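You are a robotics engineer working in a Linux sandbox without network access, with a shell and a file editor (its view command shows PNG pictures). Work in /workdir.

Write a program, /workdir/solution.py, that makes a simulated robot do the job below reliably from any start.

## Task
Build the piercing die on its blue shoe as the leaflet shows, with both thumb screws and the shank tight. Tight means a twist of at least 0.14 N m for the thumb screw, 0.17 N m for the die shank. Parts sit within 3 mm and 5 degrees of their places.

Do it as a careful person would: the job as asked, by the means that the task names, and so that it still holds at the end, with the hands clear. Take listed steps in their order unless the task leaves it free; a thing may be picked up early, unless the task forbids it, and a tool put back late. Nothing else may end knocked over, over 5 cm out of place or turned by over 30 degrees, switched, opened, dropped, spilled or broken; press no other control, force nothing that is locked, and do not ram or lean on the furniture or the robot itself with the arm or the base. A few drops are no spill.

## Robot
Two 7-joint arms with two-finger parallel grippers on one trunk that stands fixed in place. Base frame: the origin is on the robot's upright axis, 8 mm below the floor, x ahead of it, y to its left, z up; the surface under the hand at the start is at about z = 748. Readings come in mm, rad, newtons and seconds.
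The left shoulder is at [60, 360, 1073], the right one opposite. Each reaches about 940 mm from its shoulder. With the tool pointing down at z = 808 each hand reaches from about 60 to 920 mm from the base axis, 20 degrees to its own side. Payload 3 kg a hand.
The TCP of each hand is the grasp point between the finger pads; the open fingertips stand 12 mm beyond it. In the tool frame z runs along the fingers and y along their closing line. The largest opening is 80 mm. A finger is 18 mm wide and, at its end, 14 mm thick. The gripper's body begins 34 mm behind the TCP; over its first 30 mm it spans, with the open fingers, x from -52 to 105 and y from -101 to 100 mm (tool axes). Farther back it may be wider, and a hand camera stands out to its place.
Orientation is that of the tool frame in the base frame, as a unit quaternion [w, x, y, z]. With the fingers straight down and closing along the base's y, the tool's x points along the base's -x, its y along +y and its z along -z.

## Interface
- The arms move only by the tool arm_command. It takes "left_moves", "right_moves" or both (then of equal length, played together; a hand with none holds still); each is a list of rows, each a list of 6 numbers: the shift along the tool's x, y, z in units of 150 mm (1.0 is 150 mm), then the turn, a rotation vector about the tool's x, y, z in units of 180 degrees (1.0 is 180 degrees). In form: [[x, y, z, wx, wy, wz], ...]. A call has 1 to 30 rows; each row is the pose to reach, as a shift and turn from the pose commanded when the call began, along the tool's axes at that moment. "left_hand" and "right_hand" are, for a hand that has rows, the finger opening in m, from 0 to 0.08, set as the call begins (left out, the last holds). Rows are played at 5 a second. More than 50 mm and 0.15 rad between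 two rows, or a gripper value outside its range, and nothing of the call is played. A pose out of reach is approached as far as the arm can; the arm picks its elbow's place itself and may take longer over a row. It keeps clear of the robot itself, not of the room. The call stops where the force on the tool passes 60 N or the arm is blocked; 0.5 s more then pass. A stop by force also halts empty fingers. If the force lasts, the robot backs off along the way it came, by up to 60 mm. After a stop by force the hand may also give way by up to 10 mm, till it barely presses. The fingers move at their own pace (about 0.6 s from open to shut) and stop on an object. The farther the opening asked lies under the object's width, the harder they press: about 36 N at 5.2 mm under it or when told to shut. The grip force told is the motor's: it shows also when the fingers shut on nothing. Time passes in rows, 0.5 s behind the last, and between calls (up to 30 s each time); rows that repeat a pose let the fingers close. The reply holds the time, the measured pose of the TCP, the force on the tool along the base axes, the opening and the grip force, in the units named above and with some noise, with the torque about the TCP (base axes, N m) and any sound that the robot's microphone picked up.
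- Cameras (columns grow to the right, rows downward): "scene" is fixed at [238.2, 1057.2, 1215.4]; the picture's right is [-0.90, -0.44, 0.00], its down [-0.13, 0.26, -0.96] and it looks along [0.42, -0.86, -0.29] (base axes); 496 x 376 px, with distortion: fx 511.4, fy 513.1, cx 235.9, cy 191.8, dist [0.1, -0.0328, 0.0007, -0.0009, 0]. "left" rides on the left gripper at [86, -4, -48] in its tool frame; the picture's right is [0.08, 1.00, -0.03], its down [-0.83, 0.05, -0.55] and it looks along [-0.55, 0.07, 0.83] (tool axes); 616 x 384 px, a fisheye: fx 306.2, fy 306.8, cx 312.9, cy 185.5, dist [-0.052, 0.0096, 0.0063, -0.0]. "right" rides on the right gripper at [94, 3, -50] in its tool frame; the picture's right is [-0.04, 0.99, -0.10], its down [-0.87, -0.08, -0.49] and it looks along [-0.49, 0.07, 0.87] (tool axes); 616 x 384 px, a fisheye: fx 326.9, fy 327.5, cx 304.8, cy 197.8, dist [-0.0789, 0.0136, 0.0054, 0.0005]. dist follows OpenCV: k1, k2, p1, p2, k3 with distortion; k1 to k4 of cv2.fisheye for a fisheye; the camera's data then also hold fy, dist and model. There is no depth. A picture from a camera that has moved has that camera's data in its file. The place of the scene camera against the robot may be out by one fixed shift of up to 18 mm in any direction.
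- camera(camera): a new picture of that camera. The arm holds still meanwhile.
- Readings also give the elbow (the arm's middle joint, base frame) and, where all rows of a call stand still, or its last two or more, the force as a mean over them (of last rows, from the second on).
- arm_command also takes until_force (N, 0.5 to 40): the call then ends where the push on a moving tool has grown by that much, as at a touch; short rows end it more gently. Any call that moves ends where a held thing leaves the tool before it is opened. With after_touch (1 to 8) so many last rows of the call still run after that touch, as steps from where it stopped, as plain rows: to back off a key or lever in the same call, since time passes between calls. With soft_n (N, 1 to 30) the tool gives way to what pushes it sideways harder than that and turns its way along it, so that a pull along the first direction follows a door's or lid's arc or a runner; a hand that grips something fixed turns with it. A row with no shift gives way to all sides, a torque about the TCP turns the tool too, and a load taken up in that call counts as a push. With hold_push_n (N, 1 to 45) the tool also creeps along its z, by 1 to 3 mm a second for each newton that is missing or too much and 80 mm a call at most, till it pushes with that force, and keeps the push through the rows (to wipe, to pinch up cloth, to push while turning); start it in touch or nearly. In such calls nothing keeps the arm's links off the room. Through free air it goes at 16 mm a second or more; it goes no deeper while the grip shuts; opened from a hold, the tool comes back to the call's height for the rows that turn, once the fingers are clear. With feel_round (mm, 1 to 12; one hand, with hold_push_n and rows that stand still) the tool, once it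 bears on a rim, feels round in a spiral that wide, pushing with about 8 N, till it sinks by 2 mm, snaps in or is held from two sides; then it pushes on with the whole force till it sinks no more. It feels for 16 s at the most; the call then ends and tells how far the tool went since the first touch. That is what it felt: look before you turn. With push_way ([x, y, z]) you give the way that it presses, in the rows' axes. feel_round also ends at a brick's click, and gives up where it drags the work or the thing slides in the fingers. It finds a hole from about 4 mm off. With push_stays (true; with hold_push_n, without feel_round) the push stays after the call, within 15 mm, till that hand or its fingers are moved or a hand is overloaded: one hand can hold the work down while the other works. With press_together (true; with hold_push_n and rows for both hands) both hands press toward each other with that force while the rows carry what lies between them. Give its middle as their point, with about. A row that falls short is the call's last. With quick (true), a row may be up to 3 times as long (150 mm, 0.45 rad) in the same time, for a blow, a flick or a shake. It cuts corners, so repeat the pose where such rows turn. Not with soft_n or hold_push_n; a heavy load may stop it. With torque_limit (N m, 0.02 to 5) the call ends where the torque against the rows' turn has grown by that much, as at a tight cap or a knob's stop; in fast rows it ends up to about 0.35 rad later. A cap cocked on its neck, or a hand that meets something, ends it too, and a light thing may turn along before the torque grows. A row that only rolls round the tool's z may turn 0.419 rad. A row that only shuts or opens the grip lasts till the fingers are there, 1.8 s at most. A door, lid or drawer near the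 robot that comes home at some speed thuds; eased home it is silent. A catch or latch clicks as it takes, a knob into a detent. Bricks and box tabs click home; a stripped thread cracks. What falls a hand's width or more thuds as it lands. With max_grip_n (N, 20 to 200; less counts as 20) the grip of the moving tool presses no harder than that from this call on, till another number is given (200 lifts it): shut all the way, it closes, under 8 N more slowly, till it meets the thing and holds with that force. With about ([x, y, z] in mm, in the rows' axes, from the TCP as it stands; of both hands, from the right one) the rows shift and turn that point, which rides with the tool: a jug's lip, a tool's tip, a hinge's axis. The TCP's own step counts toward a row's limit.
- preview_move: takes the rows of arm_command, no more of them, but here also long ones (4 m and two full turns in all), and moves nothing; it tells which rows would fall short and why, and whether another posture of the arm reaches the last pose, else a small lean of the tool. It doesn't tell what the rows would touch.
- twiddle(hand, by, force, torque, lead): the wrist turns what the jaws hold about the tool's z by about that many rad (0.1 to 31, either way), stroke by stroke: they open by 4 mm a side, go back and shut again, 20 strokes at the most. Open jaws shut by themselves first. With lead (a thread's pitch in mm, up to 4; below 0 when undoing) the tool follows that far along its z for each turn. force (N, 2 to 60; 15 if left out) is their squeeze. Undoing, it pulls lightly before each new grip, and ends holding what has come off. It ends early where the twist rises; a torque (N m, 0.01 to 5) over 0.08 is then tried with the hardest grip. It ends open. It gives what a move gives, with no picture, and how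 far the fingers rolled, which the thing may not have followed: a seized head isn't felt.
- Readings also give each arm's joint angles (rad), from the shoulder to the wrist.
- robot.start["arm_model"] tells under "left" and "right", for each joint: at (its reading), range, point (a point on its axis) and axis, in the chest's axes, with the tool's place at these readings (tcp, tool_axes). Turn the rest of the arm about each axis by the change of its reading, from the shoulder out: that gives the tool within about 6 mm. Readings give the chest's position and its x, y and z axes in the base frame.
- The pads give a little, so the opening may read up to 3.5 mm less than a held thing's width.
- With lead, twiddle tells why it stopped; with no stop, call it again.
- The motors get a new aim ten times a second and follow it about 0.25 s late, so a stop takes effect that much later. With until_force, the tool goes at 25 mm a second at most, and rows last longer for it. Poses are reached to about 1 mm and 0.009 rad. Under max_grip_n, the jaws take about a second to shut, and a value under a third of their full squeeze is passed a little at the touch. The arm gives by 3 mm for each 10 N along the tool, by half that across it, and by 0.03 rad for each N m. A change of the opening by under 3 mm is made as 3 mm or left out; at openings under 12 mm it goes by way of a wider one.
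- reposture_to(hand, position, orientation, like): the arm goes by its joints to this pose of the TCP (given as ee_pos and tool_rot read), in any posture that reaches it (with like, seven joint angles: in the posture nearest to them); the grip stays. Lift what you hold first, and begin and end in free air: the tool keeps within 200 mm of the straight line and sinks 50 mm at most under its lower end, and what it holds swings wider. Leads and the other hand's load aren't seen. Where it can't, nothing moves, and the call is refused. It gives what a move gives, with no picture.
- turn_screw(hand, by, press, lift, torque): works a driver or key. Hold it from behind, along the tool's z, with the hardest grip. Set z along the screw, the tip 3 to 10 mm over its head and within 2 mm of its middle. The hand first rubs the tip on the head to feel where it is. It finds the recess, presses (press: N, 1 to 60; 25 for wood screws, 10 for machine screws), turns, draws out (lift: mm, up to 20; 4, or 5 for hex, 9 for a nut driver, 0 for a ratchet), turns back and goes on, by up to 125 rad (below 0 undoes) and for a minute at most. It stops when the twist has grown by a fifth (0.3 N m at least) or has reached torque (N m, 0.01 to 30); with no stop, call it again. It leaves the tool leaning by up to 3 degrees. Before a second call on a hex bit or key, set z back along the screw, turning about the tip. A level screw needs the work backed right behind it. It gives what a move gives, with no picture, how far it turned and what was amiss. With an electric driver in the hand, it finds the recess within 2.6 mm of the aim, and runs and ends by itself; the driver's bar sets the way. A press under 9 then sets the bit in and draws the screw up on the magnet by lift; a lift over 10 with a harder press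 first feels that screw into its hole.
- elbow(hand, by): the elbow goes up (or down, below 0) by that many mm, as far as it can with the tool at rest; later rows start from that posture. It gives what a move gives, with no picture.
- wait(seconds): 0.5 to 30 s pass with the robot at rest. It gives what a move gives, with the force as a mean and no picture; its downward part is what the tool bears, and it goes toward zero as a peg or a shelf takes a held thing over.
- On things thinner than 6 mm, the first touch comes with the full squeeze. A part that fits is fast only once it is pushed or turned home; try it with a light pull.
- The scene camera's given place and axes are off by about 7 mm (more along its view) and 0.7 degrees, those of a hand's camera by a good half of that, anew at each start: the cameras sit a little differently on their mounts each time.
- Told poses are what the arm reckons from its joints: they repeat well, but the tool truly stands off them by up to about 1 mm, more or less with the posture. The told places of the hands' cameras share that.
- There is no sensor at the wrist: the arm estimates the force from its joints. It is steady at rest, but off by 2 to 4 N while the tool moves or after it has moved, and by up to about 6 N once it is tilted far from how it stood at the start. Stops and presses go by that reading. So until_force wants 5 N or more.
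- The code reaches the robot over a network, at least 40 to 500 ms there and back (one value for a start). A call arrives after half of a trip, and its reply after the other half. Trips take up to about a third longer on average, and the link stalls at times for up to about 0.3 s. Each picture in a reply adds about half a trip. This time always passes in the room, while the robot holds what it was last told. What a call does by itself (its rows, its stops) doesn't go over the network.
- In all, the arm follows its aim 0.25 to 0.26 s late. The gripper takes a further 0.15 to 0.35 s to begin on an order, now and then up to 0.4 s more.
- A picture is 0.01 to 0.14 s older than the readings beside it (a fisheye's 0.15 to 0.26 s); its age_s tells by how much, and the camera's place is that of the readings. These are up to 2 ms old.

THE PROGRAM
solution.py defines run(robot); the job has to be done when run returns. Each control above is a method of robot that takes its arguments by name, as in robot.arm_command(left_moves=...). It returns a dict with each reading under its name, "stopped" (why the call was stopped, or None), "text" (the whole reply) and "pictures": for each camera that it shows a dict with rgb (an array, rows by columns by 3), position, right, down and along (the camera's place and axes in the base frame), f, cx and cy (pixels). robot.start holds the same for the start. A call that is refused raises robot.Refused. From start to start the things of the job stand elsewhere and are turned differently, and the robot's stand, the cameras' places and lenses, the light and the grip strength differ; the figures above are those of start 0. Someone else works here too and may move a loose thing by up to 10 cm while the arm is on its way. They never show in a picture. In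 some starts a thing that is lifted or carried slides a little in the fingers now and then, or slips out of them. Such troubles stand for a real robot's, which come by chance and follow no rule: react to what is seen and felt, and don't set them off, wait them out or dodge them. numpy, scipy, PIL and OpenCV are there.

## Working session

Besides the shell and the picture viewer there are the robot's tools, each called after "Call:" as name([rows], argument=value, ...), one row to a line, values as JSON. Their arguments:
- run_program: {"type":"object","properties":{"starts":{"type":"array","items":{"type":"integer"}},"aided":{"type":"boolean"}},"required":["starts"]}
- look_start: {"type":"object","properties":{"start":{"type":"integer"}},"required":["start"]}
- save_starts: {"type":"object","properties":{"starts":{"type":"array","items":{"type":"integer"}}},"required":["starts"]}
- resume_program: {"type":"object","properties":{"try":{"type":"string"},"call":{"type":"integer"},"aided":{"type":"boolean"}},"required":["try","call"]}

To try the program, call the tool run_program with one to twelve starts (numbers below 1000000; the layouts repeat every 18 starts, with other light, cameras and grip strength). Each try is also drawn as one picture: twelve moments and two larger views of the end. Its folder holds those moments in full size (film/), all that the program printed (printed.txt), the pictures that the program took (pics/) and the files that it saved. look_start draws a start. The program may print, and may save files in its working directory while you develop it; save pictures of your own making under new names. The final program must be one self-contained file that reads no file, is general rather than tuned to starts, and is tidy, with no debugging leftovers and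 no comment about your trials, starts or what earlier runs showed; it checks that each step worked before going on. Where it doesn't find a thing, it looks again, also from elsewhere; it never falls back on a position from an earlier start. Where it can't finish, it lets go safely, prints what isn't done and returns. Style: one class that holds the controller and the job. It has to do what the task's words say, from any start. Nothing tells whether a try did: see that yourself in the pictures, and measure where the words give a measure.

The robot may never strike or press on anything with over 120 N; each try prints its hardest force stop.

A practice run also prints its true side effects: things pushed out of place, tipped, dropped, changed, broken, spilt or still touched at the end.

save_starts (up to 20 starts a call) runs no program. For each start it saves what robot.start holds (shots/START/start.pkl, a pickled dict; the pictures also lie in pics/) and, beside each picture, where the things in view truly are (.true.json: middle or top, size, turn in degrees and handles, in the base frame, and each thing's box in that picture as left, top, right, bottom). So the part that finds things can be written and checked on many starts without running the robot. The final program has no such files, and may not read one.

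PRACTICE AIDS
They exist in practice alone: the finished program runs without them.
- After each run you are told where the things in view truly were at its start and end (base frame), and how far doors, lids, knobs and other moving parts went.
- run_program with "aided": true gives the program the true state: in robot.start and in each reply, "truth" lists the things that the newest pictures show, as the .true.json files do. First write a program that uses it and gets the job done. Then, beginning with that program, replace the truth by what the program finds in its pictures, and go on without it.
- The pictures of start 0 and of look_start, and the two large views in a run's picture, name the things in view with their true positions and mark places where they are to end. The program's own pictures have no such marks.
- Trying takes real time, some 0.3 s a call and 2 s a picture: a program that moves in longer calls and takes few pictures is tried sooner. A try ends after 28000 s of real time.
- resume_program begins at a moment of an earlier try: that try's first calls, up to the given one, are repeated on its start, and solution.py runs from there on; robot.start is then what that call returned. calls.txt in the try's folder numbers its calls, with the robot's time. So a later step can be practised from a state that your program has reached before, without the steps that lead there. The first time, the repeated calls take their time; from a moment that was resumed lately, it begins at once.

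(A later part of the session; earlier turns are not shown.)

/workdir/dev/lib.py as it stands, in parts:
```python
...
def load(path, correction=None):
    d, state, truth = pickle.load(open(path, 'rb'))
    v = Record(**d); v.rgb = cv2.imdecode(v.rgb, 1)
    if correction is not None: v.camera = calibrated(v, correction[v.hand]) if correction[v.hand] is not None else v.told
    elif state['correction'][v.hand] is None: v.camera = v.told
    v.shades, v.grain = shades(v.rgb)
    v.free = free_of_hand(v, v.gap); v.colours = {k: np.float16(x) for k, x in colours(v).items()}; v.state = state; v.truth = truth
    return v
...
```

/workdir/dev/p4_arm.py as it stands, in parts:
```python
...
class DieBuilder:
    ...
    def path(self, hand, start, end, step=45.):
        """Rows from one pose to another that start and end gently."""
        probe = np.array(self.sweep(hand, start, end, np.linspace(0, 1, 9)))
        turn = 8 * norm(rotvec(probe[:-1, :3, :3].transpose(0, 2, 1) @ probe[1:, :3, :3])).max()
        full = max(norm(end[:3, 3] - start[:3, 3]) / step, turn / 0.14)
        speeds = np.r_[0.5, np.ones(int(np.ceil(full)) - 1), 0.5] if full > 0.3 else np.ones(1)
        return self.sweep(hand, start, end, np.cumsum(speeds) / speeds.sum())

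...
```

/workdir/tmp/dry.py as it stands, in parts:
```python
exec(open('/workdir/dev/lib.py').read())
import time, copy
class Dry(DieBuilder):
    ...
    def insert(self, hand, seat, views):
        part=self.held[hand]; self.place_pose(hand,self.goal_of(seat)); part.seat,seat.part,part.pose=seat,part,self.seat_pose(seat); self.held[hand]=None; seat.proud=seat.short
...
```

```bash
cd /workdir; for d in runs/022_*; do echo == $d; grep -n -i "stopped\b.*force\|force.* passed\|blocked" $d/trace.txt | cut -c1-330 | head -8; done; cat runs/022_start206/printed.txt | tail -5
```

```text
== runs/022_start199
71:71 arm_command {'left_moves': 11, 'until_force': 7} t117.4 [715.1, -201.6, 767.6] F[2.0, -1.4, -0.5] M[0.13, -0.04, -0.13] gap 53.0 0.0 q7 -0.208 stopped in row 10 (left hand): the force on the tool changed by as much as was asked; the commanded pose now lies on the row's line, as far along as the tool got
79:79 arm_command {'right_moves': 11, 'until_force': 7} t136.2 [716.4, -243.3, 764.9] F[1.4, 0.0, -0.5] M[0.03, 0.22, 0.02] gap 53.0 0.0 q7 -0.29 stopped in row 9 (right hand): the force on the tool changed by as much as was asked; the commanded pose now lies on the row's line, as far along as the tool got
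347:347 arm_command {'right_moves': 7, 'until_force': 7} t531.5 [700.5, -216.9, 782.5] F[1.7, -1.0, -0.1] M[0.12, 0.19, 0.03] gap 6.2 67.0 q7 -1.906 stopped in row 6 (right hand): the force on the tool changed by as much as was asked; the commanded pose now lies on the row's line, as far along as the tool got
436:436 arm_command {'right_moves': 10, 'until_force': 7} t660.9 [855.3, -179.6, 759.3] F[1.8, -1.3, 0.9] M[0.16, 0.3, -0.09] gap 7.4 0.0 q7 -2.316 stopped in row 10 (right hand): the force on the tool changed by as much as was asked; the commanded pose now lies on the row's line, as far along as the tool got
456:456 arm_command {'right_moves': 10, 'until_force': 7} t691.7 [851.0, -223.5, 758.7] F[1.9, -0.5, -0.1] M[0.16, 0.07, -0.04] gap 7.8 0.0 q7 -2.251 stopped in row 10 (right hand): the force on the tool changed by as much as was asked; the commanded pose now lies on the row's line, as far along as the tool got
476:476 arm_command {'right_moves': 10, 'until_force': 7} t721.9 [853.2, -180.9, 759.3] F[1.2, -1.4, 0.9] M[0.15, 0.24, 0.06] gap 9.1 0.1 q7 -2.332 stopped in row 10 (right hand): the force on the tool changed by as much as was asked; the commanded pose now lies on the row's line, as far along as the tool got
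518:518 arm_command {'right_moves': 10, 'until_force': 7} t783.5 [852.7, -180.3, 759.5] F[2.7, -0.3, -0.2] M[-0.03, 0.31, 0.02] gap 8.3 0.0 q7 -2.347 stopped in row 10 (right hand): the force on the tool changed by as much as was asked; the commanded pose now lies on the row's line, as far along as the tool got
538:538 arm_command {'right_moves': 10, 'until_force': 7} t812.8 [848.5, -221.5, 758.8] F[1.1, 0.2, 1.0] M[0.01, 0.12, -0.08] gap 9.0 0.1 q7 -2.292 stopped in row 10 (right hand): the force on the tool changed by as much as was asked; the commanded pose now lies on the row's line, as far along as the tool got
== runs/022_start200
71:71 arm_command {'left_moves': 11, 'until_force': 7} t115.1 [761.7, 80.9, 778.3] F[-0.5, -1.3, 2.5] M[0.13, 0.0, -0.11] gap 54.0 0.1 q7 0.712 stopped in row 9 (left hand): the force on the tool changed by as much as was asked; the commanded pose now lies on the row's line, as far along as the tool got
79:79 arm_command {'right_moves': 11, 'until_force': 7} t134.9 [765.5, 83.2, 778.6] F[0.0, 0.2, 0.8] M[-0.28, -0.01, 0.08] gap 54.0 0.1 q7 -0.38 stopped in row 10 (right hand): the force on the tool changed by as much as was asked; the commanded pose now lies on the row's line, as far along as the tool got
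100:100 arm_command {'right_moves': 12, 'until_force': 7} t178.1 [589.7, -93.8, 755.1] F[-0.7, -1.3, -3.7] M[0.23, -0.1, 0.1] gap 48.8 63.0 q7 -0.941 stopped in row 11 (right hand): the force on the tool changed by as much as was asked; the commanded pose now lies on the row's line, as far along as the tool got
114:114 arm_command {'left_moves': 10, 'until_force': 7} t203.3 [760.8, 80.1, 778.2] F[0.2, -1.6, 1.2] M[0.16, 0.22, -0.18] gap 54.0 0.1 q7 0.677 stopped in row 10 (left hand): the force on the tool changed by as much as was asked; the commanded pose now lies on the row's line, as far along as the tool got
128:128 arm_command {'left_moves': 10, 'until_force': 7} t227.1 [685.0, 65.6, 778.1] F[-0.4, -0.7, 1.6] M[0.06, 0.14, -0.18] gap 54.0 0.0 q7 0.26 stopped in row 10 (left hand): the force on the tool changed by as much as was asked; the commanded pose now lies on the row's line, as far along as the tool got
257:257 arm_command {'right_moves': 12, 'until_force': 7} t440.2 [583.3, -14.1, 757.4] F[-0.6, 0.6, -1.5] M[-0.1, -0.03, 0.07] gap 5.5 63.3 q7 -2.716 stopped in row 11 (right hand): the force on the tool changed by as much as was asked; the commanded pose now lies on the row's line, as far along as the tool got
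290:290 arm_command {'left_moves': 8, 'until_force': 7} t493.4 [694.9, 52.1, 802.2] F[2.2, -0.5, -0.5] M[0.13, 0.15, -0.13] gap 5.9 62.7 q7 -1.595 stopped in row 5 (left hand): the force on the tool changed by as much as was asked; the commanded pose now lies on the row's line, as far along as the tool got
301:301 arm_command {'left_moves': 11, 'until_force': 7} t514.6 [691.7, 41.4, 805.4] F[-0.7, -1.6, 2.1] M[0.08, 0.14, -0.15] gap 0.0 46.3 q7 -1.34 stopped in row 11 (left hand): the force on the tool changed by as much as was asked; the commanded pose now lies on the row's line, as far along as the tool got
== runs/022_start202
89:89 arm_command {'left_moves': 12, 'until_force': 7} t158.8 [679.8, 451.0, 797.5] F[-2.6, 1.8, -0.9] M[-0.31, -0.22, -0.11] gap 24.2 33.3 q7 -0.785 stopped in row 12 (left hand): the force on the tool changed by as much as was asked; the commanded pose now lies on the row's line, as far along as the tool got
139:139 arm_command {'right_moves': 12, 'until_force': 7} t233.7 [650.0, -71.3, 761.1] F[0.0, -0.1, 1.5] M[-0.09, 0.0, 0.05] gap 54.2 33.7 q7 -1.215 stopped in row 11 (right hand): the force on the tool changed by as much as was asked; the commanded pose now lies on the row's line, as far along as the tool got
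159:159 arm_command {'right_moves': 12, 'until_force': 7} t267.4 [634.6, 154.1, 760.1] F[0.3, -0.3, -0.5] M[0.05, 0.04, -0.06] gap 47.4 33.4 q7 0.827 stopped in row 12 (right hand): the force on the tool changed by as much as was asked; the commanded pose now lies on the row's line, as far along as the tool got
201:201 arm_command {'left_moves': 10, 'until_force': 7} t340.1 [780.7, 26.7, 782.0] F[-1.4, -1.2, 1.5] M[0.16, -0.06, 0.03] gap 55.5 0.1 q7 -2.374 stopped in row 10 (left hand): the force on the tool changed by as much as was asked; the commanded pose now lies on the row's line, as far along as the tool got
433:433 arm_command {'right_moves': 9} t675.1 [945.3, -317.9, 810.8] F[-1.6, -2.1, -1.2] M[0.21, -0.16, 0.05] gap 80.0 0.1 q7 -1.988 the right forearm leant on something, up to 59 N | stopped in row 7 (right hand): the arm was blocked (forearm on something outside); the commanded pose is now the measured one
445:445 arm_command {'right_moves': 8} t687.6 [945.0, -318.8, 810.3] F[-2.2, 0.2, -1.7] M[-0.03, -0.3, -0.07] gap 80.0 0.1 q7 -2.0 the right forearm leant on something, up to 63 N | stopped in row 6 (right hand): the arm was blocked (forearm on something outside); the commanded pose is now the measured one
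455:455 arm_command {'right_moves': 11} t697.6 [942.4, -318.6, 808.4] F[-1.7, -0.9, -0.3] M[0.02, -0.14, 0.05] gap 80.0 0.0 q7 -2.005 the right forearm leant on something, up to 22 N | stopped in row 9 (right hand): the arm was blocked; the commanded pose is now the measured one
465:465 arm_command {'right_moves': 12} t708.1 [941.8, -317.8, 808.7] F[-1.0, -1.2, -0.6] M[0.16, -0.2, -0.07] gap 80.0 0.1 q7 -1.997 the right forearm leant on something, up to 43 N | stopped in row 10 (right hand): the arm was blocked; the commanded pose is now the measured one
== runs/022_start203
71:71 arm_command {'left_moves': 11, 'until_force': 7} t129.4 [847.4, -15.8, 778.4] F[-2.4, 2.0, -2.8] M[-0.23, -0.6, 0.06] gap 57.9 0.1 q7 -0.19 stopped in row 10 (left hand): the force on the tool changed by as much as was asked; the commanded pose now lies on the row's line, as far along as the tool got
79:79 arm_command {'right_moves': 11, 'until_force': 7} t150.3 [848.5, -15.0, 778.7] F[-0.7, -0.2, 0.4] M[0.1, -0.05, 0.2] gap 57.9 0.2 q7 0.12 stopped in row 9 (right hand): the force on the tool changed by as much as was asked; the commanded pose now lies on the row's line, as far along as the tool got
102:102 arm_command {'left_moves': 12, 'until_force': 7} t211.7 [741.0, 391.0, 754.0] F[0.8, 2.6, -1.7] M[-0.4, 0.01, 0.08] gap 13.8 64.0 q7 -1.211 stopped in row 11 (left hand): the force on the tool changed by as much as was asked; the commanded pose now lies on the row's line, as far along as the tool got
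122:122 arm_command {'left_moves': 12, 'until_force': 7} t254.3 [815.2, 405.9, 754.5] F[-0.6, 2.9, -1.7] M[-0.31, -0.27, -0.02] gap 13.5 64.1 q7 -0.761 stopped in row 11 (left hand): the force on the tool changed by as much as was asked; the commanded pose now lies on the row's line, as far along as the tool got
145:145 arm_command {'right_moves': 12, 'until_force': 7} t299.1 [695.5, -413.6, 753.3] F[-2.1, 0.0, 2.1] M[-0.04, 0.38, 0.0] gap 43.2 63.4 q7 -0.74 stopped in row 11 (right hand): the force on the tool changed by as much as was asked; the commanded pose now lies on the row's line, as far along as the tool got
159:159 arm_command {'right_moves': 29, 'hold_push_n': 33, 'push_way': [-0.6786079798547273, 0.05899729381426353, 0.7321273994326937]} t329.2 [762.5, -8.3, 771.7] F[-3.0, 0.3, 3.5] M[-0.12, 0.01, -0.07] gap 57.9 0.0 q7 -1.705 stopped in row 29 (right hand): the force on the tool passed its limit at 60 N (the readings are from af
171:171 arm_command {'right_moves': 10, 'until_force': 7} t350.3 [841.2, -13.1, 778.6] F[-1.9, 1.1, 1.0] M[-0.22, -0.02, -0.02] gap 57.9 0.1 q7 -0.077 stopped in row 10 (right hand): the force on the tool changed by as much as was asked; the commanded pose now lies on the row's line, as far along as the tool got
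185:185 arm_command {'right_moves': 10, 'until_force': 7} t382.5 [837.9, -13.8, 778.6] F[-1.2, -0.1, 0.5] M[-0.06, -0.14, 0.08] gap 57.9 0.0 q7 -0.356 stopped in row 10 (right hand): the force on the tool changed by as much as was asked; the commanded pose now lies on the row's line, as far along as the tool got
== runs/022_start204
70:70 arm_command {'left_moves': 11, 'until_force': 7} t127.7 [800.4, 115.5, 781.2] F[-0.2, -1.6, 2.3] M[0.08, -0.15, 0.09] gap 58.0 0.0 q7 -1.518 stopped in row 10 (left hand): the force on the tool changed by as much as was asked; the commanded pose now lies on the row's line, as far along as the tool got
78:78 arm_command {'right_moves': 11, 'until_force': 7} t148.6 [802.4, 93.1, 783.6] F[0.9, -0.5, 1.1] M[0.04, 0.31, 0.1] gap 58.0 0.1 q7 -0.347 stopped in row 11 (right hand): the force on the tool changed by as much as was asked; the commanded pose now lies on the row's line, as far along as the tool got
118:118 arm_command {'left_moves': 10, 'until_force': 7} t227.5 [801.1, 114.5, 781.1] F[0.9, -0.5, 2.2] M[-0.04, 0.08, 0.03] gap 58.6 0.2 q7 -1.951 stopped in row 10 (left hand): the force on the tool changed by as much as was asked; the commanded pose now lies on the row's line, as far along as the tool got
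132:132 arm_command {'left_moves': 10, 'until_force': 7} t255.1 [717.6, 88.9, 781.0] F[0.4, -1.7, 1.7] M[0.21, 0.12, -0.07] gap 58.6 0.0 q7 -2.121 stopped in row 10 (left hand): the force on the tool changed by as much as was asked; the commanded pose now lies on the row's line, as far along as the tool got
229:229 arm_command {'left_moves': 8, 'until_force': 7} t404.0 [680.8, 114.3, 792.2] F[0.1, -0.9, 2.3] M[0.02, 0.04, 0.1] gap 6.9 37.9 q7 -0.967 stopped in row 8 (left hand): the force on the tool changed by as much as was asked; the commanded pose now lies on the row's line, as far along as the tool got
343:343 arm_command {'left_moves': 13, 'until_force': 7} t590.7 [697.1, 84.7, 783.0] F[2.1, -0.4, -0.3] M[-0.02, 0.18, 0.15] gap 51.0 38.1 q7 -1.016 stopped in row 13 (left hand): the force on the tool changed by as much as was asked; the commanded pose now lies on the row's line, as far along as the tool got
402:402 arm_command {'left_moves': 9, 'until_force': 7} t681.1 [697.7, 93.6, 803.9] F[0.1, -1.7, 2.9] M[0.11, -0.06, 0.14] gap 13.4 37.3 q7 -0.717 stopped in row 4 (left hand): the force on the tool changed by as much as was asked; the commanded pose now lies on the row's line, as far along as the tool got
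446:446 arm_command {'right_moves': 9, 'until_force': 7} t754.5 [695.8, 76.9, 805.8] F[0.4, -0.4, 0.5] M[0.13, 0.03, -0.06] gap 13.0 38.3 q7 -0.744 stopped in row 5 (right hand): the force on the tool changed by as much as was asked; the commanded pose now lies on the row's line, as far along as the tool got
== runs/022_start206
73:73 arm_command {'left_moves': 11, 'until_force': 7} t118.8 [817.4, 104.6, 778.3] F[0.3, 0.2, 1.4] M[-0.07, 0.05, -0.07] gap 60.1 0.1 q7 0.508 stopped in row 10 (left hand): the force on the tool changed by as much as was asked; the commanded pose now lies on the row's line, as far along as the tool got
83:83 arm_command {'right_moves': 11, 'until_force': 7} t142.8 [799.3, 85.3, 781.1] F[-2.8, -0.1, 1.1] M[0.17, -0.15, -0.14] gap 60.1 0.0 q7 -0.133 stopped in row 10 (right hand): the force on the tool changed by as much as was asked; the commanded pose now lies on the row's line, as far along as the tool got
105:105 arm_command {'right_moves': 12, 'until_force': 7} t190.2 [754.5, -296.4, 755.4] F[1.2, -0.2, -6.5] M[0.11, 0.16, 0.07] gap 43.9 42.0 q7 -0.656 stopped in row 12 (right hand): the force on the tool changed by as much as was asked; the commanded pose now lies on the row's line, as far along as the tool got
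119:119 arm_command {'left_moves': 10, 'until_force': 7} t217.1 [815.3, 98.5, 778.2] F[0.4, 0.1, 0.9] M[-0.02, 0.04, -0.26] gap 60.1 0.1 q7 -0.834 stopped in row 10 (left hand): the force on the tool changed by as much as was asked; the commanded pose now lies on the row's line, as far along as the tool got
253:253 arm_command {'left_moves': 12, 'until_force': 7} t421.3 [592.3, 28.7, 758.2] F[-0.2, -0.6, -1.3] M[0.08, 0.03, -0.04] gap 6.5 42.2 q7 0.848 stopped in row 11 (left hand): the force on the tool changed by as much as was asked; the commanded pose now lies on the row's line, as far along as the tool got
289:289 arm_command {'right_moves': 12, 'until_force': 7} t480.4 [607.2, -90.8, 755.3] F[0.5, 0.4, -0.1] M[0.13, -0.05, 0.07] gap 39.6 41.6 q7 -0.112 stopped in row 12 (right hand): the force on the tool changed by as much as was asked; the commanded pose now lies on the row's line, as far along as the tool got
326:326 arm_command {'left_moves': 12, 'until_force': 7} t542.9 [606.0, -119.1, 755.5] F[-0.3, 0.9, 0.7] M[-0.13, -0.07, -0.12] gap 6.5 41.8 q7 -0.939 stopped in row 12 (left hand): the force on the tool changed by as much as was asked; the commanded pose now lies on the row's line, as far along as the tool got
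355:355 arm_command {'right_moves': 8, 'until_force': 7} t594.4 [707.7, -17.8, 805.0] F[-3.1, 1.0, -0.3] M[0.13, -0.21, -0.19] gap 6.5 42.3 q7 -0.66 stopped in row 5 (right hand): the force on the tool changed by as much as was asked; the commanded pose now lies on the row's line, as far along as the tool got
== runs/022_start207
72:72 arm_command {'left_moves': 11, 'until_force': 7} t126.8 [797.0, 24.1, 780.4] F[-0.4, -1.4, 1.9] M[0.15, 0.06, -0.18] gap 57.0 0.0 q7 -2.543 stopped in row 10 (left hand): the force on the tool changed by as much as was asked; the commanded pose now lies on the row's line, as far along as the tool got
82:82 arm_command {'right_moves': 11, 'until_force': 7} t151.1 [791.3, 28.9, 780.1] F[1.3, -2.2, 1.3] M[0.26, 0.07, -0.02] gap 57.0 0.0 q7 -0.503 stopped in row 11 (right hand): the force on the tool changed by as much as was asked; the commanded pose now lies on the row's line, as far along as the tool got
110:110 arm_command {'right_moves': 12, 'until_force': 7} t223.2 [786.4, -166.4, 794.6] F[2.1, 0.1, 0.2] M[0.13, 0.13, -0.04] gap 25.4 57.2 q7 -0.682 stopped in row 12 (right hand): the force on the tool changed by as much as was asked; the commanded pose now lies on the row's line, as far along as the tool got
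131:131 arm_command {'left_moves': 12, 'until_force': 7} t264.6 [590.4, 117.7, 756.7] F[0.0, -0.6, 1.4] M[0.08, 0.14, -0.04] gap 13.2 58.5 q7 -0.421 stopped in row 11 (left hand): the force on the tool changed by as much as was asked; the commanded pose now lies on the row's line, as far along as the tool got
144:144 arm_command {'left_moves': 10, 'until_force': 7} t285.7 [795.5, 24.3, 780.5] F[-1.5, -1.3, 1.8] M[0.13, 0.04, -0.04] gap 57.8 0.2 q7 -2.4 stopped in row 10 (left hand): the force on the tool changed by as much as was asked; the commanded pose now lies on the row's line, as far along as the tool got
158:158 arm_command {'left_moves': 10, 'until_force': 7} t310.9 [708.2, 10.7, 778.9] F[-0.7, 0.9, 1.1] M[-0.1, 0.06, -0.13] gap 57.8 0.1 q7 -1.991 stopped in row 10 (left hand): the force on the tool changed by as much as was asked; the commanded pose now lies on the row's line, as far along as the tool got
204:204 arm_command {'left_moves': 8, 'until_force': 7} t390.7 [675.7, 35.5, 799.6] F[-4.1, 0.7, 2.0] M[0.18, 0.14, -0.03] gap 6.8 57.6 q7 -2.126 stopped in row 5 (left hand): the force on the tool changed by as much as was asked; the commanded pose now lies on the row's line, as far along as the tool got
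235:235 arm_command {'left_moves': 8, 'until_force': 7} t442.6 [704.6, -21.2, 788.0] F[-0.9, -1.3, 0.1] M[0.07, -0.03, 0.04] gap 7.3 58.1 q7 -0.363 stopped in row 8 (left hand): the force on the tool changed by as much as was asked; the commanded pose now lies on the row's line, as far along as the tool got
== runs/022_start209
71:71 arm_command {'left_moves': 11, 'until_force': 7} t115.2 [826.0, -16.7, 782.0] F[0.7, 0.4, 2.2] M[-0.04, 0.18, -0.02] gap 56.0 0.0 q7 -0.361 stopped in row 10 (left hand): the force on the tool changed by as much as was asked; the commanded pose now lies on the row's line, as far along as the tool got
80:80 arm_command {'right_moves': 11, 'until_force': 7} t135.4 [825.9, -12.7, 781.7] F[-0.2, 1.2, 1.0] M[-0.06, -0.15, 0.05] gap 56.0 0.5 q7 -0.34 stopped in row 10 (right hand): the force on the tool changed by as much as was asked; the commanded pose now lies on the row's line, as far along as the tool got
101:101 arm_command {'left_moves': 12, 'until_force': 7} t186.1 [650.2, 316.1, 759.5] F[-1.4, 0.5, -1.2] M[-0.12, 0.02, 0.09] gap 49.6 61.6 q7 -0.817 stopped in row 11 (left hand): the force on the tool changed by as much as was asked; the commanded pose now lies on the row's line, as far along as the tool got
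122:122 arm_command {'left_moves': 12, 'until_force': 7} t224.8 [618.8, -103.1, 759.9] F[-1.0, 1.3, 2.6] M[0.03, -0.16, 0.37] gap 23.2 60.6 q7 1.112 stopped in row 11 (left hand): the force on the tool changed by as much as was asked; the commanded pose now lies on the row's line, as far along as the tool got
143:143 arm_command {'left_moves': 12, 'until_force': 7} t263.1 [680.7, 419.4, 759.8] F[0.0, -0.6, 1.8] M[0.03, -0.02, 0.17] gap 19.6 60.7 q7 0.705 stopped in row 12 (left hand): the force on the tool changed by as much as was asked; the commanded pose now lies on the row's line, as far along as the tool got
157:157 arm_command {'right_moves': 10, 'until_force': 7} t286.8 [827.3, -14.8, 781.6] F[0.8, 0.4, 0.3] M[0.17, 0.01, 0.29] gap 56.0 0.1 q7 -2.292 stopped in row 10 (right hand): the force on the tool changed by as much as was asked; the commanded pose now lies on the row's line, as far along as the tool got
171:171 arm_command {'right_moves': 10, 'until_force': 7} t310.5 [743.4, 18.7, 779.0] F[-1.4, 0.6, 1.7] M[0.14, -0.2, 0.29] gap 56.0 0.2 q7 -2.124 stopped in row 10 (right hand): the force on the tool changed by as much as was asked; the commanded pose now lies on the row's line, as far along as the tool got
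207:207 arm_command {'left_moves': 8, 'until_force': 7} t366.4 [711.8, 66.8, 801.0] F[-1.1, 0.4, 1.5] M[-0.05, -0.12, 0.11] gap 6.4 60.9 q7 -2.208 stopped in row 6 (left hand): the force on the tool changed by as much as was asked; the commanded pose now lies on the row's line, as far along as the tool got
```

```bash
cd /workdir; cat runs/022_start206/trace.txt | sed 's/.*q7 [-0-9.]* //' | sed 's/[-0-9.]\+/N/g' | cut -c1-140 | sort | uniq -c | sort -rn | head -30
```

```text
   1006 
    310 N preview_move {'left_moves': N}  every row is in reach
    297 N camera {'camera': 'left'}  taken
    240 N preview_move {'right_moves': N}  every row is in reach
    239 N camera {'camera': 'right'}  taken
     12 stopped in row N (right hand): the force on the tool changed by as much as was asked; the commanded pose now lies on the row's line, as far 
      6 stopped in row N (left hand): the force on the tool changed by as much as was asked; the commanded pose now lies on the row's line, as far a
      6 N preview_move {'right_moves': N}  right hand would fall short: row N, N, N (row N: joint N at its end (N is at the shoulder); short by N mm
      3 stopped in row N (left hand): the force on the tool passed its limit at N N (the readings are from after the stop); the commanded pose is no
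      3 N preview_move {'right_moves': N}  right hand would fall short: row N, N, N, N, N (row N: joint N at its end (N is at the shoulder); short b
      3 N preview_move {'right_moves': N}  right hand would fall short: row N, N, N, N (row N: joint N at its end (N is at the shoulder); short by N
      2 N preview_move {'right_moves': N}  right hand would fall short: row N, N, N, N, N, N, N, N, N, N (row N: joint N at its end (N is at the sho
      2 N preview_move {'right_moves': N}  right hand would fall short: row N, N, N, N, N, N, N, N (row N: joint N at its end (N is at the shoulder)
      2 N preview_move {'right_moves': N}  right hand would fall short: row N, N, N, N, N, N, N (row N: joint N at its end (N is at the shoulder); s
      2 N preview_move {'right_moves': N}  right hand would fall short: row N, N (row N: joint N at its end (N is at the shoulder); short by N mm an
      1 the right tool went since the first touch: [N, N, N]
      1 N preview_move {'right_moves': N}  right hand would fall short: row N, N, N, N, N, N, N, N, N, N, N, N, N, N, N, N, N (row N: joint N at its
      1 N preview_move {'right_moves': N}  right hand would fall short: row N, N, N, N, N, N, N, N, N, N, N (row N: joint N at its end (N is at the 
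      1 N preview_move {'right_moves': N}  right hand would fall short: row N, N, N, N, N, N (row N: joint N at its end (N is at the shoulder); shor
      1 N preview_move {'right_moves': N}  right hand would fall short: row N (row N: joint N at its end (N is at the shoulder); short by N mm and N
```

```bash
cd /workdir; cat > hard <<'E'
#!/bin/sh
# hard RUNPREFIX : calls that ended on the force limit or blocked
for d in /workdir/runs/$1*; do grep -H "passed its limit\|was blocked\|leant on" $d/trace.txt | sed "s/.*runs.//; s/.trace.txt//; s/'push_way': [^]]*\]//; s/ M\[[^]]*\]//; s/(the readings.*//; s/; the commanded.*//; s/arm_command//; s/the force on the tool passed its/ /" | cut -c1-200; done
E
chmod +x hard; ./hard 022
```

```text
022_start200:869  {'left_moves': 29, 'hold_push_n': 24, } t1363.2 [592.3, -32.0, 765.7] F[0.7, 0.4, 2.4] gap 9.2 0.1 q7 -1.253 stopped in row 23 (left hand):   limit at 60 N 
022_start200:882  {'left_moves': 19, 'hold_push_n': 24, } t1384.9 [600.4, -70.5, 765.9] F[-0.2, -1.1, 1.8] gap 8.9 0.1 q7 -1.168 stopped in row 18 (left hand):   limit at 60 N 
022_start202:432  {'right_moves': 14} t673.1 [945.9, -319.1, 811.9] F[-2.8, 0.2, -1.2] gap 80.0 0.0 q7 -1.974 the right forearm leant on something, up to 53 N
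022_start202:433  {'right_moves': 9} t675.1 [945.3, -317.9, 810.8] F[-1.6, -2.1, -1.2] gap 80.0 0.1 q7 -1.988 the right forearm leant on something, up to 59 N | stopped in row 7 (right hand): the arm 
022_start202:434  {'right_moves': 4} t676.5 [944.2, -319.1, 847.7] F[-2.1, -0.6, -2.9] gap 80.0 0.1 q7 -1.983 the right forearm leant on something, up to 13 N
022_start202:444  {'right_moves': 12} t685.9 [946.3, -320.2, 812.8] F[-1.5, -0.7, -2.4] gap 80.0 0.0 q7 -1.99 the right forearm leant on something, up to 52 N
022_start202:445  {'right_moves': 8} t687.6 [945.0, -318.8, 810.3] F[-2.2, 0.2, -1.7] gap 80.0 0.1 q7 -2.0 the right forearm leant on something, up to 63 N | stopped in row 6 (right hand): the arm was
022_start202:446  {'right_moves': 4} t689.0 [944.3, -318.5, 847.2] F[-1.8, -0.3, -2.5] gap 80.0 0.0 q7 -1.99 the right forearm leant on something, up to 12 N
022_start202:455  {'right_moves': 11} t697.6 [942.4, -318.6, 808.4] F[-1.7, -0.9, -0.3] gap 80.0 0.0 q7 -2.005 the right forearm leant on something, up to 22 N | stopped in row 9 (right hand): the arm
022_start202:456  {'right_moves': 4} t699.0 [942.0, -318.4, 847.8] F[-0.9, -1.5, -2.7] gap 80.0 0.0 q7 -2.0 the right forearm leant on something, up to 5 N
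022_start202:465  {'right_moves': 12} t708.1 [941.8, -317.8, 808.7] F[-1.0, -1.2, -0.6] gap 80.0 0.1 q7 -1.997 the right forearm leant on something, up to 43 N | stopped in row 10 (right hand): the ar
022_start203:159  {'right_moves': 29, 'hold_push_n': 33, } t329.2 [762.5, -8.3, 771.7] F[-3.0, 0.3, 3.5] gap 57.9 0.0 q7 -1.705 stopped in row 29 (right hand):   limit at 60 N 
022_start203:424  {'left_moves': 1} t810.3 [747.7, -31.0, 777.9] F[-3.5, 2.2, 1.9] gap 79.8 0.0 q7 0.038 stopped in row 1 (left hand):   limit at 60 N 
022_start203:1012  {'left_moves': 15, 'until_force': 7} t1845.1 [666.5, -24.1, 810.8] F[-4.9, 0.5, -3.8] gap 20.1 63.8 q7 0.281 stopped in row 13 (left hand):   limit at 60 N 
022_start206:1809  {'left_moves': 13} t2598.4 [757.9, -29.8, 875.2] F[1.3, 2.2, 4.2] gap 79.9 1.4 q7 -2.241 stopped in row 7 (left hand):   limit at 64 N 
022_start206:1819  {'left_moves': 7} t2614.5 [735.8, 81.9, 869.3] F[-0.5, 1.2, 2.0] gap 79.6 0.1 q7 -2.499 stopped in row 6 (left hand):   limit at 63 N 
022_start206:1879  {'left_moves': 11} t2699.6 [736.2, 5.3, 875.2] F[0.8, -2.6, 1.3] gap 79.6 0.0 q7 -2.735 stopped in row 5 (left hand):   limit at 257 N 
022_start207:573  {'left_moves': 15, 'hold_push_n': 12, } t958.9 [699.8, 34.6, 812.2] F[-1.3, -4.0, -0.8] gap 19.7 58.2 q7 0.459 stopped in row 14 (left hand):   limit at 60 N 
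```

```bash
cd /workdir; ./lgr 022_start206 1720 1885 | head -40; sed -n '1873,1880p' runs/022_start206/trace.txt | cut -c1-170; echo; sed -n '418,426p' runs/022_start203/trace.txt | cut -c1-190;  ./lgr 022_start203 405 430
```

```text
[1724 t2489] found punch plate 0.97 [ 623. -182.44 755.42] 1.00
[1724 t2489] confirm punch plate 0.97 [0.98 0.94] [ 623.01 -182.48 755.27] [ 0. -0.04 -0.15]
[1724 t2489] plan punch plate left 0.90 [-0. 0. 0.] [ 0. 0. -1.] [ 0. 0. -1.]
[1727 t2494] confirm punch plate 0.97 [0.98 0.93 0.96] [ 623.19 -182.61 755.21] [ 0.18 -0.13 -0.06]
[1731 t2500] grip 43.90 43.95 [-0.11 0. -0.31] [-0.1 -0.8 1.2]
[1735 t2507] INJECT punch plate [715.7 24.4 897.4] 141.75
[1736 t2509] FAILURE the punch plate slipped out of the fingers
[1771 t2548] visit punch plate 0.08 [920.42 -16.36 756.11]
[1779 t2552] visit punch plate 0.04 [ 937.47 -576.16 755.77]
[1785 t2562] visit punch plate 0.00 [ 863.53 -579.35 755.9 ]
[1791 t2568] visit punch plate 0.00 [ 619.83 -594.21 755.85]
[1860 t2670] visit punch plate 0.03 [927.31 95.79 756.04]
[1868 t2687] visit punch plate 0.02 [921.43 23.8 756.04]
[1874 t2692] visit punch plate 0.01 [787.12 18.49 755.85]
[1879 t2700] FAILURE the left arm was stopped on its way: stopped in row 5 (left hand): the force on the tool passed its limit at 257 N (the readings are from after the s
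1873 arm_command {'left_moves': 10} t2692.2 [898.1, 110.8, 872.8] F[-0.3, -1.0, 1.4] M[-0.09, 0.01, -0.38] gap 79.6 0.1 q7 -2.728 
1874 camera {'camera': 'left'}  taken
1875 preview_move {'left_moves': 10}  every row is in reach
1876 arm_command {'left_moves': 13} t2695.9 [739.7, -19.6, 874.7] F[-1.3, 1.1, 26.3] M[0.87, -0.07, -0.07] gap 79.9 0.6 q7 -2.536 
1877 arm_command {'left_moves': 7} t2697.9 [740.9, -20.1, 874.2] F[-1.1, 1.7, 46.5] M[1.55, 0.35, -0.17] gap 79.9 1.5 q7 -2.534 
1878 preview_move {'left_moves': 8}  every row is in reach
1879 arm_command {'left_moves': 11} t2699.6 [736.2, 5.3, 875.2] F[0.8, -2.6, 1.3] M[0.05, 0.23, -0.09] gap 79.6 0.0 q7 -2.735 stopped in row 5 (left hand): the force on t
1880 arm_command {'left_moves': 4} t2701.0 [736.2, 7.5, 912.7] F[0.1, -0.3, 1.1] M[0.05, 0.05, -0.49] gap 79.6 0.1 q7 -2.744 

418 camera {'camera': 'left'}  taken
419 preview_move {'left_moves': 11}  every row is in reach
420 arm_command {'left_moves': 14} t800.8 [793.2, -46.1, 805.1] F[-2.2, 1.9, -1.4] M[-0.06, -0.28, 0.07] gap 80.1 0.1 q7 0.052 
421 arm_command {'left_moves': 1, 'left_hand': 0.08} t801.8 [793.3, -46.1, 805.2] F[-2.3, 1.9, -1.4] M[-0.06, -0.28, 0.08] gap 80.1 0.1 q7 0.052 
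422 arm_command {'left_moves': 13, 'until_force': 7} t805.2 [793.4, -45.9, 770.0] F[-2.8, 1.7, -2.0] M[-0.04, -0.26, -0.07] gap 80.1 0.1 q7 0.056 
423 arm_command {'left_moves': 16, 'until_force': 40} t809.1 [745.8, -30.0, 777.8] F[3.4, -0.1, 8.3] M[0.0, -0.51, -0.01] gap 80.1 0.1 q7 0.035 
424 arm_command {'left_moves': 1} t810.3 [747.7, -31.0, 777.9] F[-3.5, 2.2, 1.9] M[-0.02, -0.37, 0.1] gap 79.8 0.0 q7 0.038 stopped in row 1 (left hand): the force on the tool passed its lim
425 arm_command {'left_moves': 4} t811.9 [747.8, -31.2, 816.9] F[-1.9, 0.4, -3.3] M[-0.04, -0.48, -0.07] gap 80.1 0.1 q7 0.04 
426 arm_command {'left_moves': 1, 'left_hand': 0.08} t812.9 [747.9, -31.2, 816.8] F[-2.0, 0.4, -3.3] M[-0.03, -0.49, -0.07] gap 80.1 0.1 q7 0.04 
[409 t786] shoved [ 4.9 -0.9 5.8]
[418 t796] slab shoe 0.98 [736.31 -19.37 763.47] [ 0.39 -3.05 0.05] -24.89
[418 t796] located shoe [-11.61 4.95 -0.19] -0.22
[418 t796] shove left 1 [ 5.73 -44.33 0. ] [788.96 -43.8 770.82] [ 0.31 -0.14 -0.94] [-0.85 0.4 -0.34]
[423 t809] shoved [ 3.4 -0.1 8.3]
```

```bash
cd /workdir; cat dev/sheet.py; cat > tmp/pv.py <<'E'
import sys; sys.path.insert(0,'/workdir/dev')
import pickle, cv2, glob, numpy as np
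from sheet import sheet
# pv.py RUN n1 n2 ... : the pictures at or just after those calls
ims=[]
for a in sys.argv[1:]:
    if '_' in a: d=a; fs=sorted(glob.glob(f'/workdir/runs/{d}/v/*.pkl')); continue
    f=next((f for f in fs if int(f[-8:-4])>=int(a)), fs[-1])
    v=pickle.load(open(f,'rb'))[0]; im=cv2.imdecode(v['rgb'],1); im=(255*(im/255.)**0.75).astype('uint8')
    cv2.putText(im,d[-3:]+':'+f[-8:-4],(5,20),0,0.6,(255,0,0),2); ims.append(im)
c=3 if len(ims)>4 else 2
while len(ims)%c: ims.append(0*ims[0])
cv2.imwrite('/workdir/tmp/pv.png',np.vstack([np.hstack(ims[i:i+c]) for i in range(0,len(ims),c)])[...,::-1])
E
python tmp/pv.py 022_start206 1740 1870
```

```text
import sys,pickle,numpy as np,cv2
from PIL import Image
def sheet(ims,out,cols=3,scale=1,labels=None):
    H=max(i.shape[0] for i in ims);W=max(i.shape[1] for i in ims)
    t=[]
    for k,i in enumerate(ims):
        if i.ndim==2: i=np.dstack([i]*3)
        a=np.zeros((H,W,3),'uint8');a[:i.shape[0],:i.shape[1]]=i
        if scale!=1: a=cv2.resize(a,None,fx=scale,fy=scale,interpolation=cv2.INTER_CUBIC if scale>1 else cv2.INTER_AREA)
        if labels: cv2.putText(a,str(labels[k]),(3,a.shape[0]-5),0,.45,(255,255,0),1)
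        t.append(a)
    while len(t)%cols: t.append(t[0]*0)
    Image.fromarray(np.vstack([np.hstack(t[i:i+cols]) for i in range(0,len(t),cols)])).save(out)
if __name__=='__main__':
    L=pickle.load(open(sys.argv[1]+'/log.pkl','rb'))
    idx=eval(sys.argv[2]) if len(sys.argv)>2 else range(1,len(L))
    sheet([L[i][2]['pictures'][L[i][1]]['rgb'][::(1 if L[i][1]=='scene' else -1),::(1 if L[i][1]=='scene' else -1)] for i in idx],'tmp/a.png',labels=[f'{i} {L[i][0]}' for i in idx])
    print([(i,l[0]) for i,l in enumerate(L)])
```

View /workdir/tmp/pv.png

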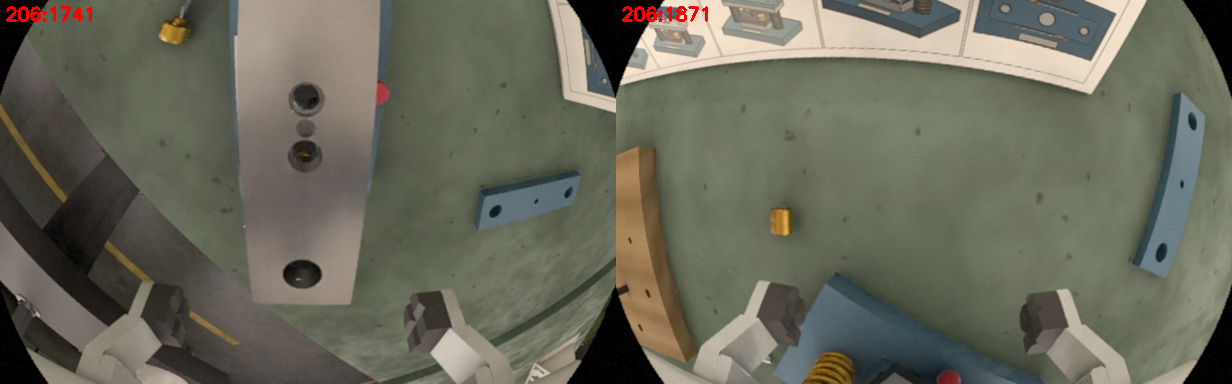

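```bash
cd /workdir; export W=135; ./lgr 022_start199 106 200 "slab\|visit" | head -30; echo; ./lgr 022_start200 161 240 "slab\|visit"| head -34
```

```text
[106 t184] INJECT dowel [685.9 -88. 826.7] 60.79
[107 t185] FAILURE the dowel slipped out of the fingers

[161 t272] INJECT dowel [647.3 87.1 819.4] 44.05
[162 t274] FAILURE the dowel slipped out of the fingers
[170 t282] found dowel 0.52 [667.15 45.22 769.86] 0.00
[182 t300] confirm dowel 0.64 [0.36 0.78] [638.09 387.8 784.81] [0.53 0.16 0.12]
[182 t300] plan dowel left 1.05 [-2.61 0. -3.96] [ 0.16 -0.21 -0.97] [ 0.1 -0.24 -0.97]
[185 t303] confirm dowel 0.68 [0.33 0.75 0.75] [638.08 387.89 785.03] [-0.01 0.09 0.22]
[189 t310] grip 6.30 7.51 [-2.22 0. -4.3 ] [ 0.8 -0.9 1.2]
[193 t318] INJECT dowel [649.8 88.4 819.6] 44.31
[194 t319] FAILURE the dowel slipped out of the fingers
[202 t327] found dowel 0.26 [641.18 30.46 768.83] 0.00
[202 t327] relay? dowel 5.03 ((7.48), (4.92))
[215 t358] confirm dowel 0.47 [0.41 0.53] [666.76 45.55 769.93] [-0.39 0.32 0.07]
[215 t358] FAILURE the dowel is no longer where it was
[224 t372] found dowel 0.46 [666.93 44.62 769.52] 0.00
[224 t372] relay? dowel 4.22 ((7.30), (4.92))
[238 t404] confirm dowel 0.51 [0.45 0.57] [666.5 45.55 769.39] [-0.43 0.93 -0.13]
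[238 t404] FAILURE the dowel is no longer where it was
[238 t404] GIVEUP the dowel is no longer where it was
[240 t407] CHECKPOINT dowel
[240 t407] relay? dowel None ((9.10), (4.93))
```

```bash
cd /workdir; cat > tmp/tr.py <<'E'
import sys, pickle, glob, re
# tr.py RUNPREFIX : after each injected or natural drop, the true pose of the part in the following pictures
N={'dowel':'dowel','post':'post','button':'button','spring':'spring','screw':'screw','shank':'shank','punch':'headed','stop pin':'stop pin','die plate':'die plate','stripper':'stripper','punch plate':'punch plate','top plate':'top plate'}
for d in sorted(glob.glob('/workdir/runs/'+sys.argv[1]+'*')):
    fs=sorted(glob.glob(d+'/v/*.pkl'))
    for l in open(d+'/log.txt'):
        m=re.match(r'\[(\d+) .*FAILURE the (.*) slipped',l)
        if not m: continue
        n,kind=int(m[1]),m[2]; out={}
        before=[t['centre'] for f in [f for f in fs if int(f[-8:-4])<n][-8:] for t in pickle.load(open(f,'rb'))[2] or [] if N[kind] in t['name']]
        for f in [f for f in fs if int(f[-8:-4])>n][:4]:
            v,st,T=pickle.load(open(f,'rb'))
            for t in T or []:
                if N[kind] in t['name']: out[tuple(round(c/3) for c in t['centre'])]=([round(c) for c in t['centre'][:2]],round(t['foot_top_z'][0]-st['level']),t['tilt'],'old' if any(sum(abs(a-b) for a,b in zip(t['centre'],c))<1 for c in before) else '')
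        print(d[-3:],n,kind,*out.values())
E
python tmp/tr.py 022; python tmp/tr.py 021;  python tmp/tr.py 020; python tmp/tr.py 01
```

```text
199 107 dowel ([693, 12], 3, 0, 'old') ([681, -36], 21, 0, '')
199 807 post ([747, 32], 3, 0, 'old') ([711, -243], 20, 90, '')
200 162 dowel ([637, 388], 5, 0, 'old') ([662, 64], 23, 90, '')
200 194 dowel ([649, 88], 15, 2, '') ([662, 64], 23, 90, 'old')
200 327 die plate ([591, -94], 1, 0, 'old')
200 437 button ([668, 73], 24, 0, 'old') ([672, 56], 31, 47, '')
200 849 stripper ([580, 26], 1, 0, '')
200 1028 post ([659, 145], 24, 0, '') ([692, 333], 5, 0, 'old')
200 1089 post ([659, 145], 24, 0, 'old') ([677, 244], 24, 0, '')
202 114 punch plate ([722, -174], 0, 0, '')
202 238 dowel ([780, 324], 4, 0, 'old') ([797, 283], 4, 0, '')
202 317 dowel ([770, 261], 22, 90, '') ([797, 283], 4, 0, 'old')
202 675 post ([811, 375], 4, 0, 'old') ([691, 61], 4, 0, '')
202 735 post ([720, 42], 20, 90, '') ([691, 61], 4, 0, 'old')
203 504 dowel ([699, 27], 12, 1, 'old') ([801, 209], 4, 0, '')
203 599 button ([743, 132], 0, 0, '') ([740, 390], 0, 0, 'old')
203 631 button ([743, 132], 0, 0, 'old') ([736, 272], -1, 90, '')
203 748 stop pin ([634, -62], 21, 90, '')
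203 869 stripper ([661, -143], 0, 0, '')
203 1038 post ([870, 276], 4, 0, 'old') ([856, 224], 4, 0, 'old')
203 1139 spring ([605, 43], -5, 90, '') ([696, -183], 0, 0, 'old')
204 100 die plate ([590, 136], 0, 0, '')
204 165 dowel ([645, 462], 4, 0, 'old') ([646, 323], 4, 0, 'old')
204 369 button ([486, 509], 0, 0, '') ([641, -39], 0, 0, 'old')
204 555 screw ([782, 179], -12, 78, '')
204 635 screw ([711, 113], 22, 0, 'old')
204 1073 post ([694, 452], 4, 0, 'old') ([742, 244], -4, 90, '')
206 195 dowel ([739, 168], -2, 90, '') ([749, 412], 3, 0, 'old')
206 228 dowel ([739, 168], -2, 90, 'old') ([725, 162], -2, 90, '')
206 428 button ([741, 50], 37, 91, '') ([744, -91], -1, 0, 'old')
206 842 button ([741, 50], 37, 90, 'old') ([743, -92], -1, 0, '')
206 1736 punch plate ([718, 30], 98, 9, '')
207 292 button
207 442 button ([771, -212], -1, 90, '') ([692, 18], 24, 180, 'old')
207 475 stripper ([667, -191], 14, 0, '')
207 504 stripper ([669, -191], 14, 0, '')
207 631 post ([759, 277], 24, 0, '') ([778, 256], 4, 0, 'old')
207 691 post ([759, 277], 24, 0, 'old') ([694, 67], 4, 0, '')
209 354 button ([717, 42], 23, 0, 'old') ([707, 26], 29, 46, '')
209 736 stop pin ([744, 15], 11, 0, '')
209 1212 post ([826, 349], 4, 0, '') ([742, 86], 4, 0, 'old')
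180 444 stripper ([687, -235], 0, 0, '')
193 583 screw ([626, -561], -8, 78, '')
194 530 post ([597, -175], -741, 90, '') ([732, 225], 3, 0, 'old')
197 594 dowel ([743, 277], 3, 0, 'old') ([726, 235], 3, 0, '')
191 408 stripper ([646, -374], 1, 0, '')
```

```bash
cd /workdir; export W=125; ./lgr 022_start199 106 430 "slab\|visit" | head -24; echo; ./lgr 022_start202 237 422 "slab\|visit"| head -34; echo;  ./lgr 022_start203 503 545 "slab\|visit"| head -14; echo; ./lgr 022_start204 164 293 "slab\|visit"| head -24
```

```text
[106 t184] INJECT dowel [685.9 -88. 826.7] 60.79
[107 t185] FAILURE the dowel slipped out of the fingers
[201 t315] found dowel 0.26 [ 681.96 -269.28 790.6 ] 1.00
[213 t331] confirm dowel 0.22 [0.45 0.17] [ 680.49 -268.78 790.5 ] [-1.47 0.5 -0.1 ]
[213 t331] FAILURE the dowel is no longer where it was
[317 t488] found dowel 0.25 [ 680.63 -265.97 756.84] 0.00
[329 t507] confirm dowel 0.64 [0.39 0.76] [693.14 12.04 772.34] [0.36 0.28 0.17]
[329 t507] plan dowel right 0.88 [ 0.59 -0. -4.46] [ 0.13 -0.01 -0.99] [-0.06 -0.12 -0.99]
[332 t510] confirm dowel 0.73 [0.42 0.78 0.8 ] [693.11 11.96 772.36] [-0.03 -0.08 0.02]
[338 t518] grip 6.20 7.41 [ 0.34 -0. -4.15] [ 0.3 0.5 -1.5]
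[342 t524] in hand dowel 0.81 0.82 [-0.45 0.11 0.11] -0.73
[347 t532] touch dowel left 6.87 of 11.12 [ 0.45 -0.19 6.88] [ 1.7 -1. -0.1]
[348 t535] wrung 12 [ 0.06 -0.06 -0.12] [ 4.5 0.3 11.9]
[352 t540] SEATED dowel 0.93 0.34 -0.12 [(-0.8)]
[352 t540] CHECKPOINT dowel
[352 t540] relay? dowel 4.75 ((7.03), (4.90))
[365 t562] confirm dowel 0.64 [0.66 0.62] [ 680.04 -265.85 757.68] [-0.59 0.11 0.84]
[365 t562] FAILURE the dowel is no longer where it was
[373 t570] found dowel 0.28 [ 680.09 -272.25 755.38] 0.00
[373 t570] relay? dowel None ((9.44), (4.94))
[380 t584] confirm dowel 0.69 [0.7 0.66] [ 680.53 -271.75 755.01] [ 0.43 0.5 -0.37]
[380 t584] plan dowel right 5.25 [10.49 0. 10.72] [-0.01 0.13 -0.99] [-0. 0.13 -0.99]
[383 t587] confirm dowel 0.76 [0.82 0.68 0.74] [ 680.37 -271.81 754.38] [-0.15 -0.06 -0.63]
[387 t593] grip 0.00 7.41 [10.22 0. 10.88] [ 2.9 -0.9 1.6]

[237 t386] INJECT dowel [776.2 227.4 844.4] 63.51
[238 t387] FAILURE the dowel slipped out of the fingers
[291 t444] found dowel 0.29 [715.53 -12.87 772.95] 0.00
[305 t468] confirm dowel 0.62 [0.33 0.78] [780.47 325.81 789.84] [ 1.4 -0.51 0.28]
[305 t468] plan dowel left 0.84 [ 1.5 0. -6. ] [ 0. 0. -1.] [ 0. 0. -1.]
[308 t472] confirm dowel 0.69 [0.36 0.8 0.73] [780.59 325.67 789.7 ] [ 0.12 -0.14 -0.14]
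[312 t478] grip 6.80 7.67 [ 1.06 0. -5.6 ] [-2.5 -2. 0.6]
[316 t483] INJECT dowel [752. 223. 843.8] 63.86
[317 t484] FAILURE the dowel slipped out of the fingers
[325 t491] found dowel 0.65 [770.91 243. 773.38] 0.00
[325 t491] relay? dowel 4.05 ((9.91), (5.71))
[337 t511] found dowel 0.28 [769.99 281.76 774.07] 0.00
[337 t511] confirm dowel 0.51 [0.46 0.57] [770.08 281.79 773.89] [ 0.08 0.03 -0.18]
[337 t511] FAILURE no grip serves the dowel as it lies
[339 t514] relay? dowel None ((9.41), (5.18))
[347 t532] confirm dowel 0.66 [0.67 0.63] [714.35 -13.37 772.76] [-1.19 -0.5 -0.19]
[347 t532] plan dowel right 4.24 [ 9. 0. 10.5] [-0. -0. -1.] [-0. 0. -1.]
[350 t535] confirm dowel 0.61 [0.67 0.62 0.53] [714.25 -13.37 772.8 ] [-0.1 -0.01 0.04]
[354 t541] grip 0.00 7.67 [ 8.87 0. 10.68] [-0.6 -0.3 1.7]
[355 t542] FAILURE the fingers did not get the dowel
[355 t542] GIVEUP the fingers did not get the dowel
[357 t545] CHECKPOINT dowel
[357 t545] relay? dowel None ((9.42), (5.18))
[363 t554] found dowel 0.25 [689.78 10.18 773.21] 0.00
[363 t554] confirm dowel 0.74 [0.74 0.71] [689.88 10.14 772.86] [ 0.1 -0.05 -0.35]
[363 t554] plan dowel right 4.38 [ 9. 0. 10.5] [ 0. 0. -1.] [-0. 0. -1.]
[366 t561] confirm dowel 0.71 [0.72 0.72 0.66] [689.87 10.24 772.56] [-0.01 0.1 -0.3 ]
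[371 t568] grip 0.00 7.67 [ 9.09 0. 10.36] [ 0.6 -1.4 2.1]
[372 t569] FAILURE the fingers did not get the dowel
[374 t572] relay? dowel None ((10.04), (5.71))
[381 t592] confirm dowel 0.69 [0.61 0.75] [691.38 10.11 772.16] [ 1.51 -0.13 -0.39]
[381 t592] plan dowel left 4.53 [ 9. 0. 10.5] [ 0. 0. -1.] [ 0. 0. -1.]
[384 t596] confirm dowel 0.63 [0.56 0.72 0.59] [691.54 10.11 772.4 ] [ 0.16 -0.01 0.23]
[388 t602] grip 0.00 7.67 [ 9.46 0. 10.7 ] [-1.2 1.4 1.8]

[503 t940] INJECT dowel [777. 150.2 841.5] 67.61
[504 t941] FAILURE the dowel slipped out of the fingers
[539 t985] found dowel 0.45 [990.67 611.45 743.73] 0.00
[539 t985] relay? dowel None None
[539 t985] FAILURE no hand gets at the dowel
[541 t991] relay? dowel None None
[541 t991] FAILURE no hand gets at the dowel
[543 t996] relay? dowel None None
[543 t996] FAILURE no hand gets at the dowel
[543 t996] GIVEUP no hand gets at the dowel
[545 t1001] CHECKPOINT die plate

[164 t302] INJECT dowel [651.9 289.3 829.6] 50.59
[165 t304] FAILURE the dowel slipped out of the fingers
[200 t346] found dowel 0.55 [1033.9 -443.92 748.25] 0.00
[213 t374] confirm dowel 0.73 [0.75 0.67] [645.84 461.47 788.68] [ 0.42 -0.27 -0.45]
[213 t374] plan dowel left 0.95 [-2.07 0. -4.27] [ 0.08 -0.1 -0.99] [ 0.06 -0.11 -0.99]
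[216 t380] confirm dowel 0.73 [0.76 0.69 0.67] [645.88 461.47 788.63] [ 0.04 -0. -0.06]
[220 t387] grip 6.90 7.86 [-1.89 0. -4.21] [ 0.8 -1.5 2. ]
[224 t395] in hand dowel 0.71 0.80 [0.72 0.37 1.9 ] -6.47
[229 t404] touch dowel left -0.58 of 11.79 [-0.04 -0.2 -0.59] [ 0.1 -0.9 2.3]
[233 t409] SEATED dowel 0.89 -0.17 -0.58 [(-0.2)]
[233 t409] CHECKPOINT dowel
[233 t409] MISSED die plate
[233 t409] MISSED stripper
[233 t409] MISSED punch plate
[246 t429] found stripper 0.81 [ 692.27 -125.31 756.23] 1.00
[252 t437] found punch plate 0.95 [852.87 -87.45 759.07] 1.00
[280 t475] found die plate 0.92 [590.45 135.12 760.78] 1.00
[280 t475] relay? dowel None None
[280 t475] FAILURE no hand gets at the dowel
[282 t483] MISSED stripper
[282 t483] MISSED punch plate
[288 t490] found punch plate 0.66 [853.3 -87.45 758.69] 1.00
[288 t490] found stripper 0.99 [ 692.63 -125.66 755.54] 1.00
[288 t490] relay? dowel None None
```

```bash
cd /workdir; python tmp/pv.py 022_start199 110 365 022_start200 167 215 022_start202 322 337 022_start206 232 022_start199 810 022_start202 740
```

```text
(no output)
```

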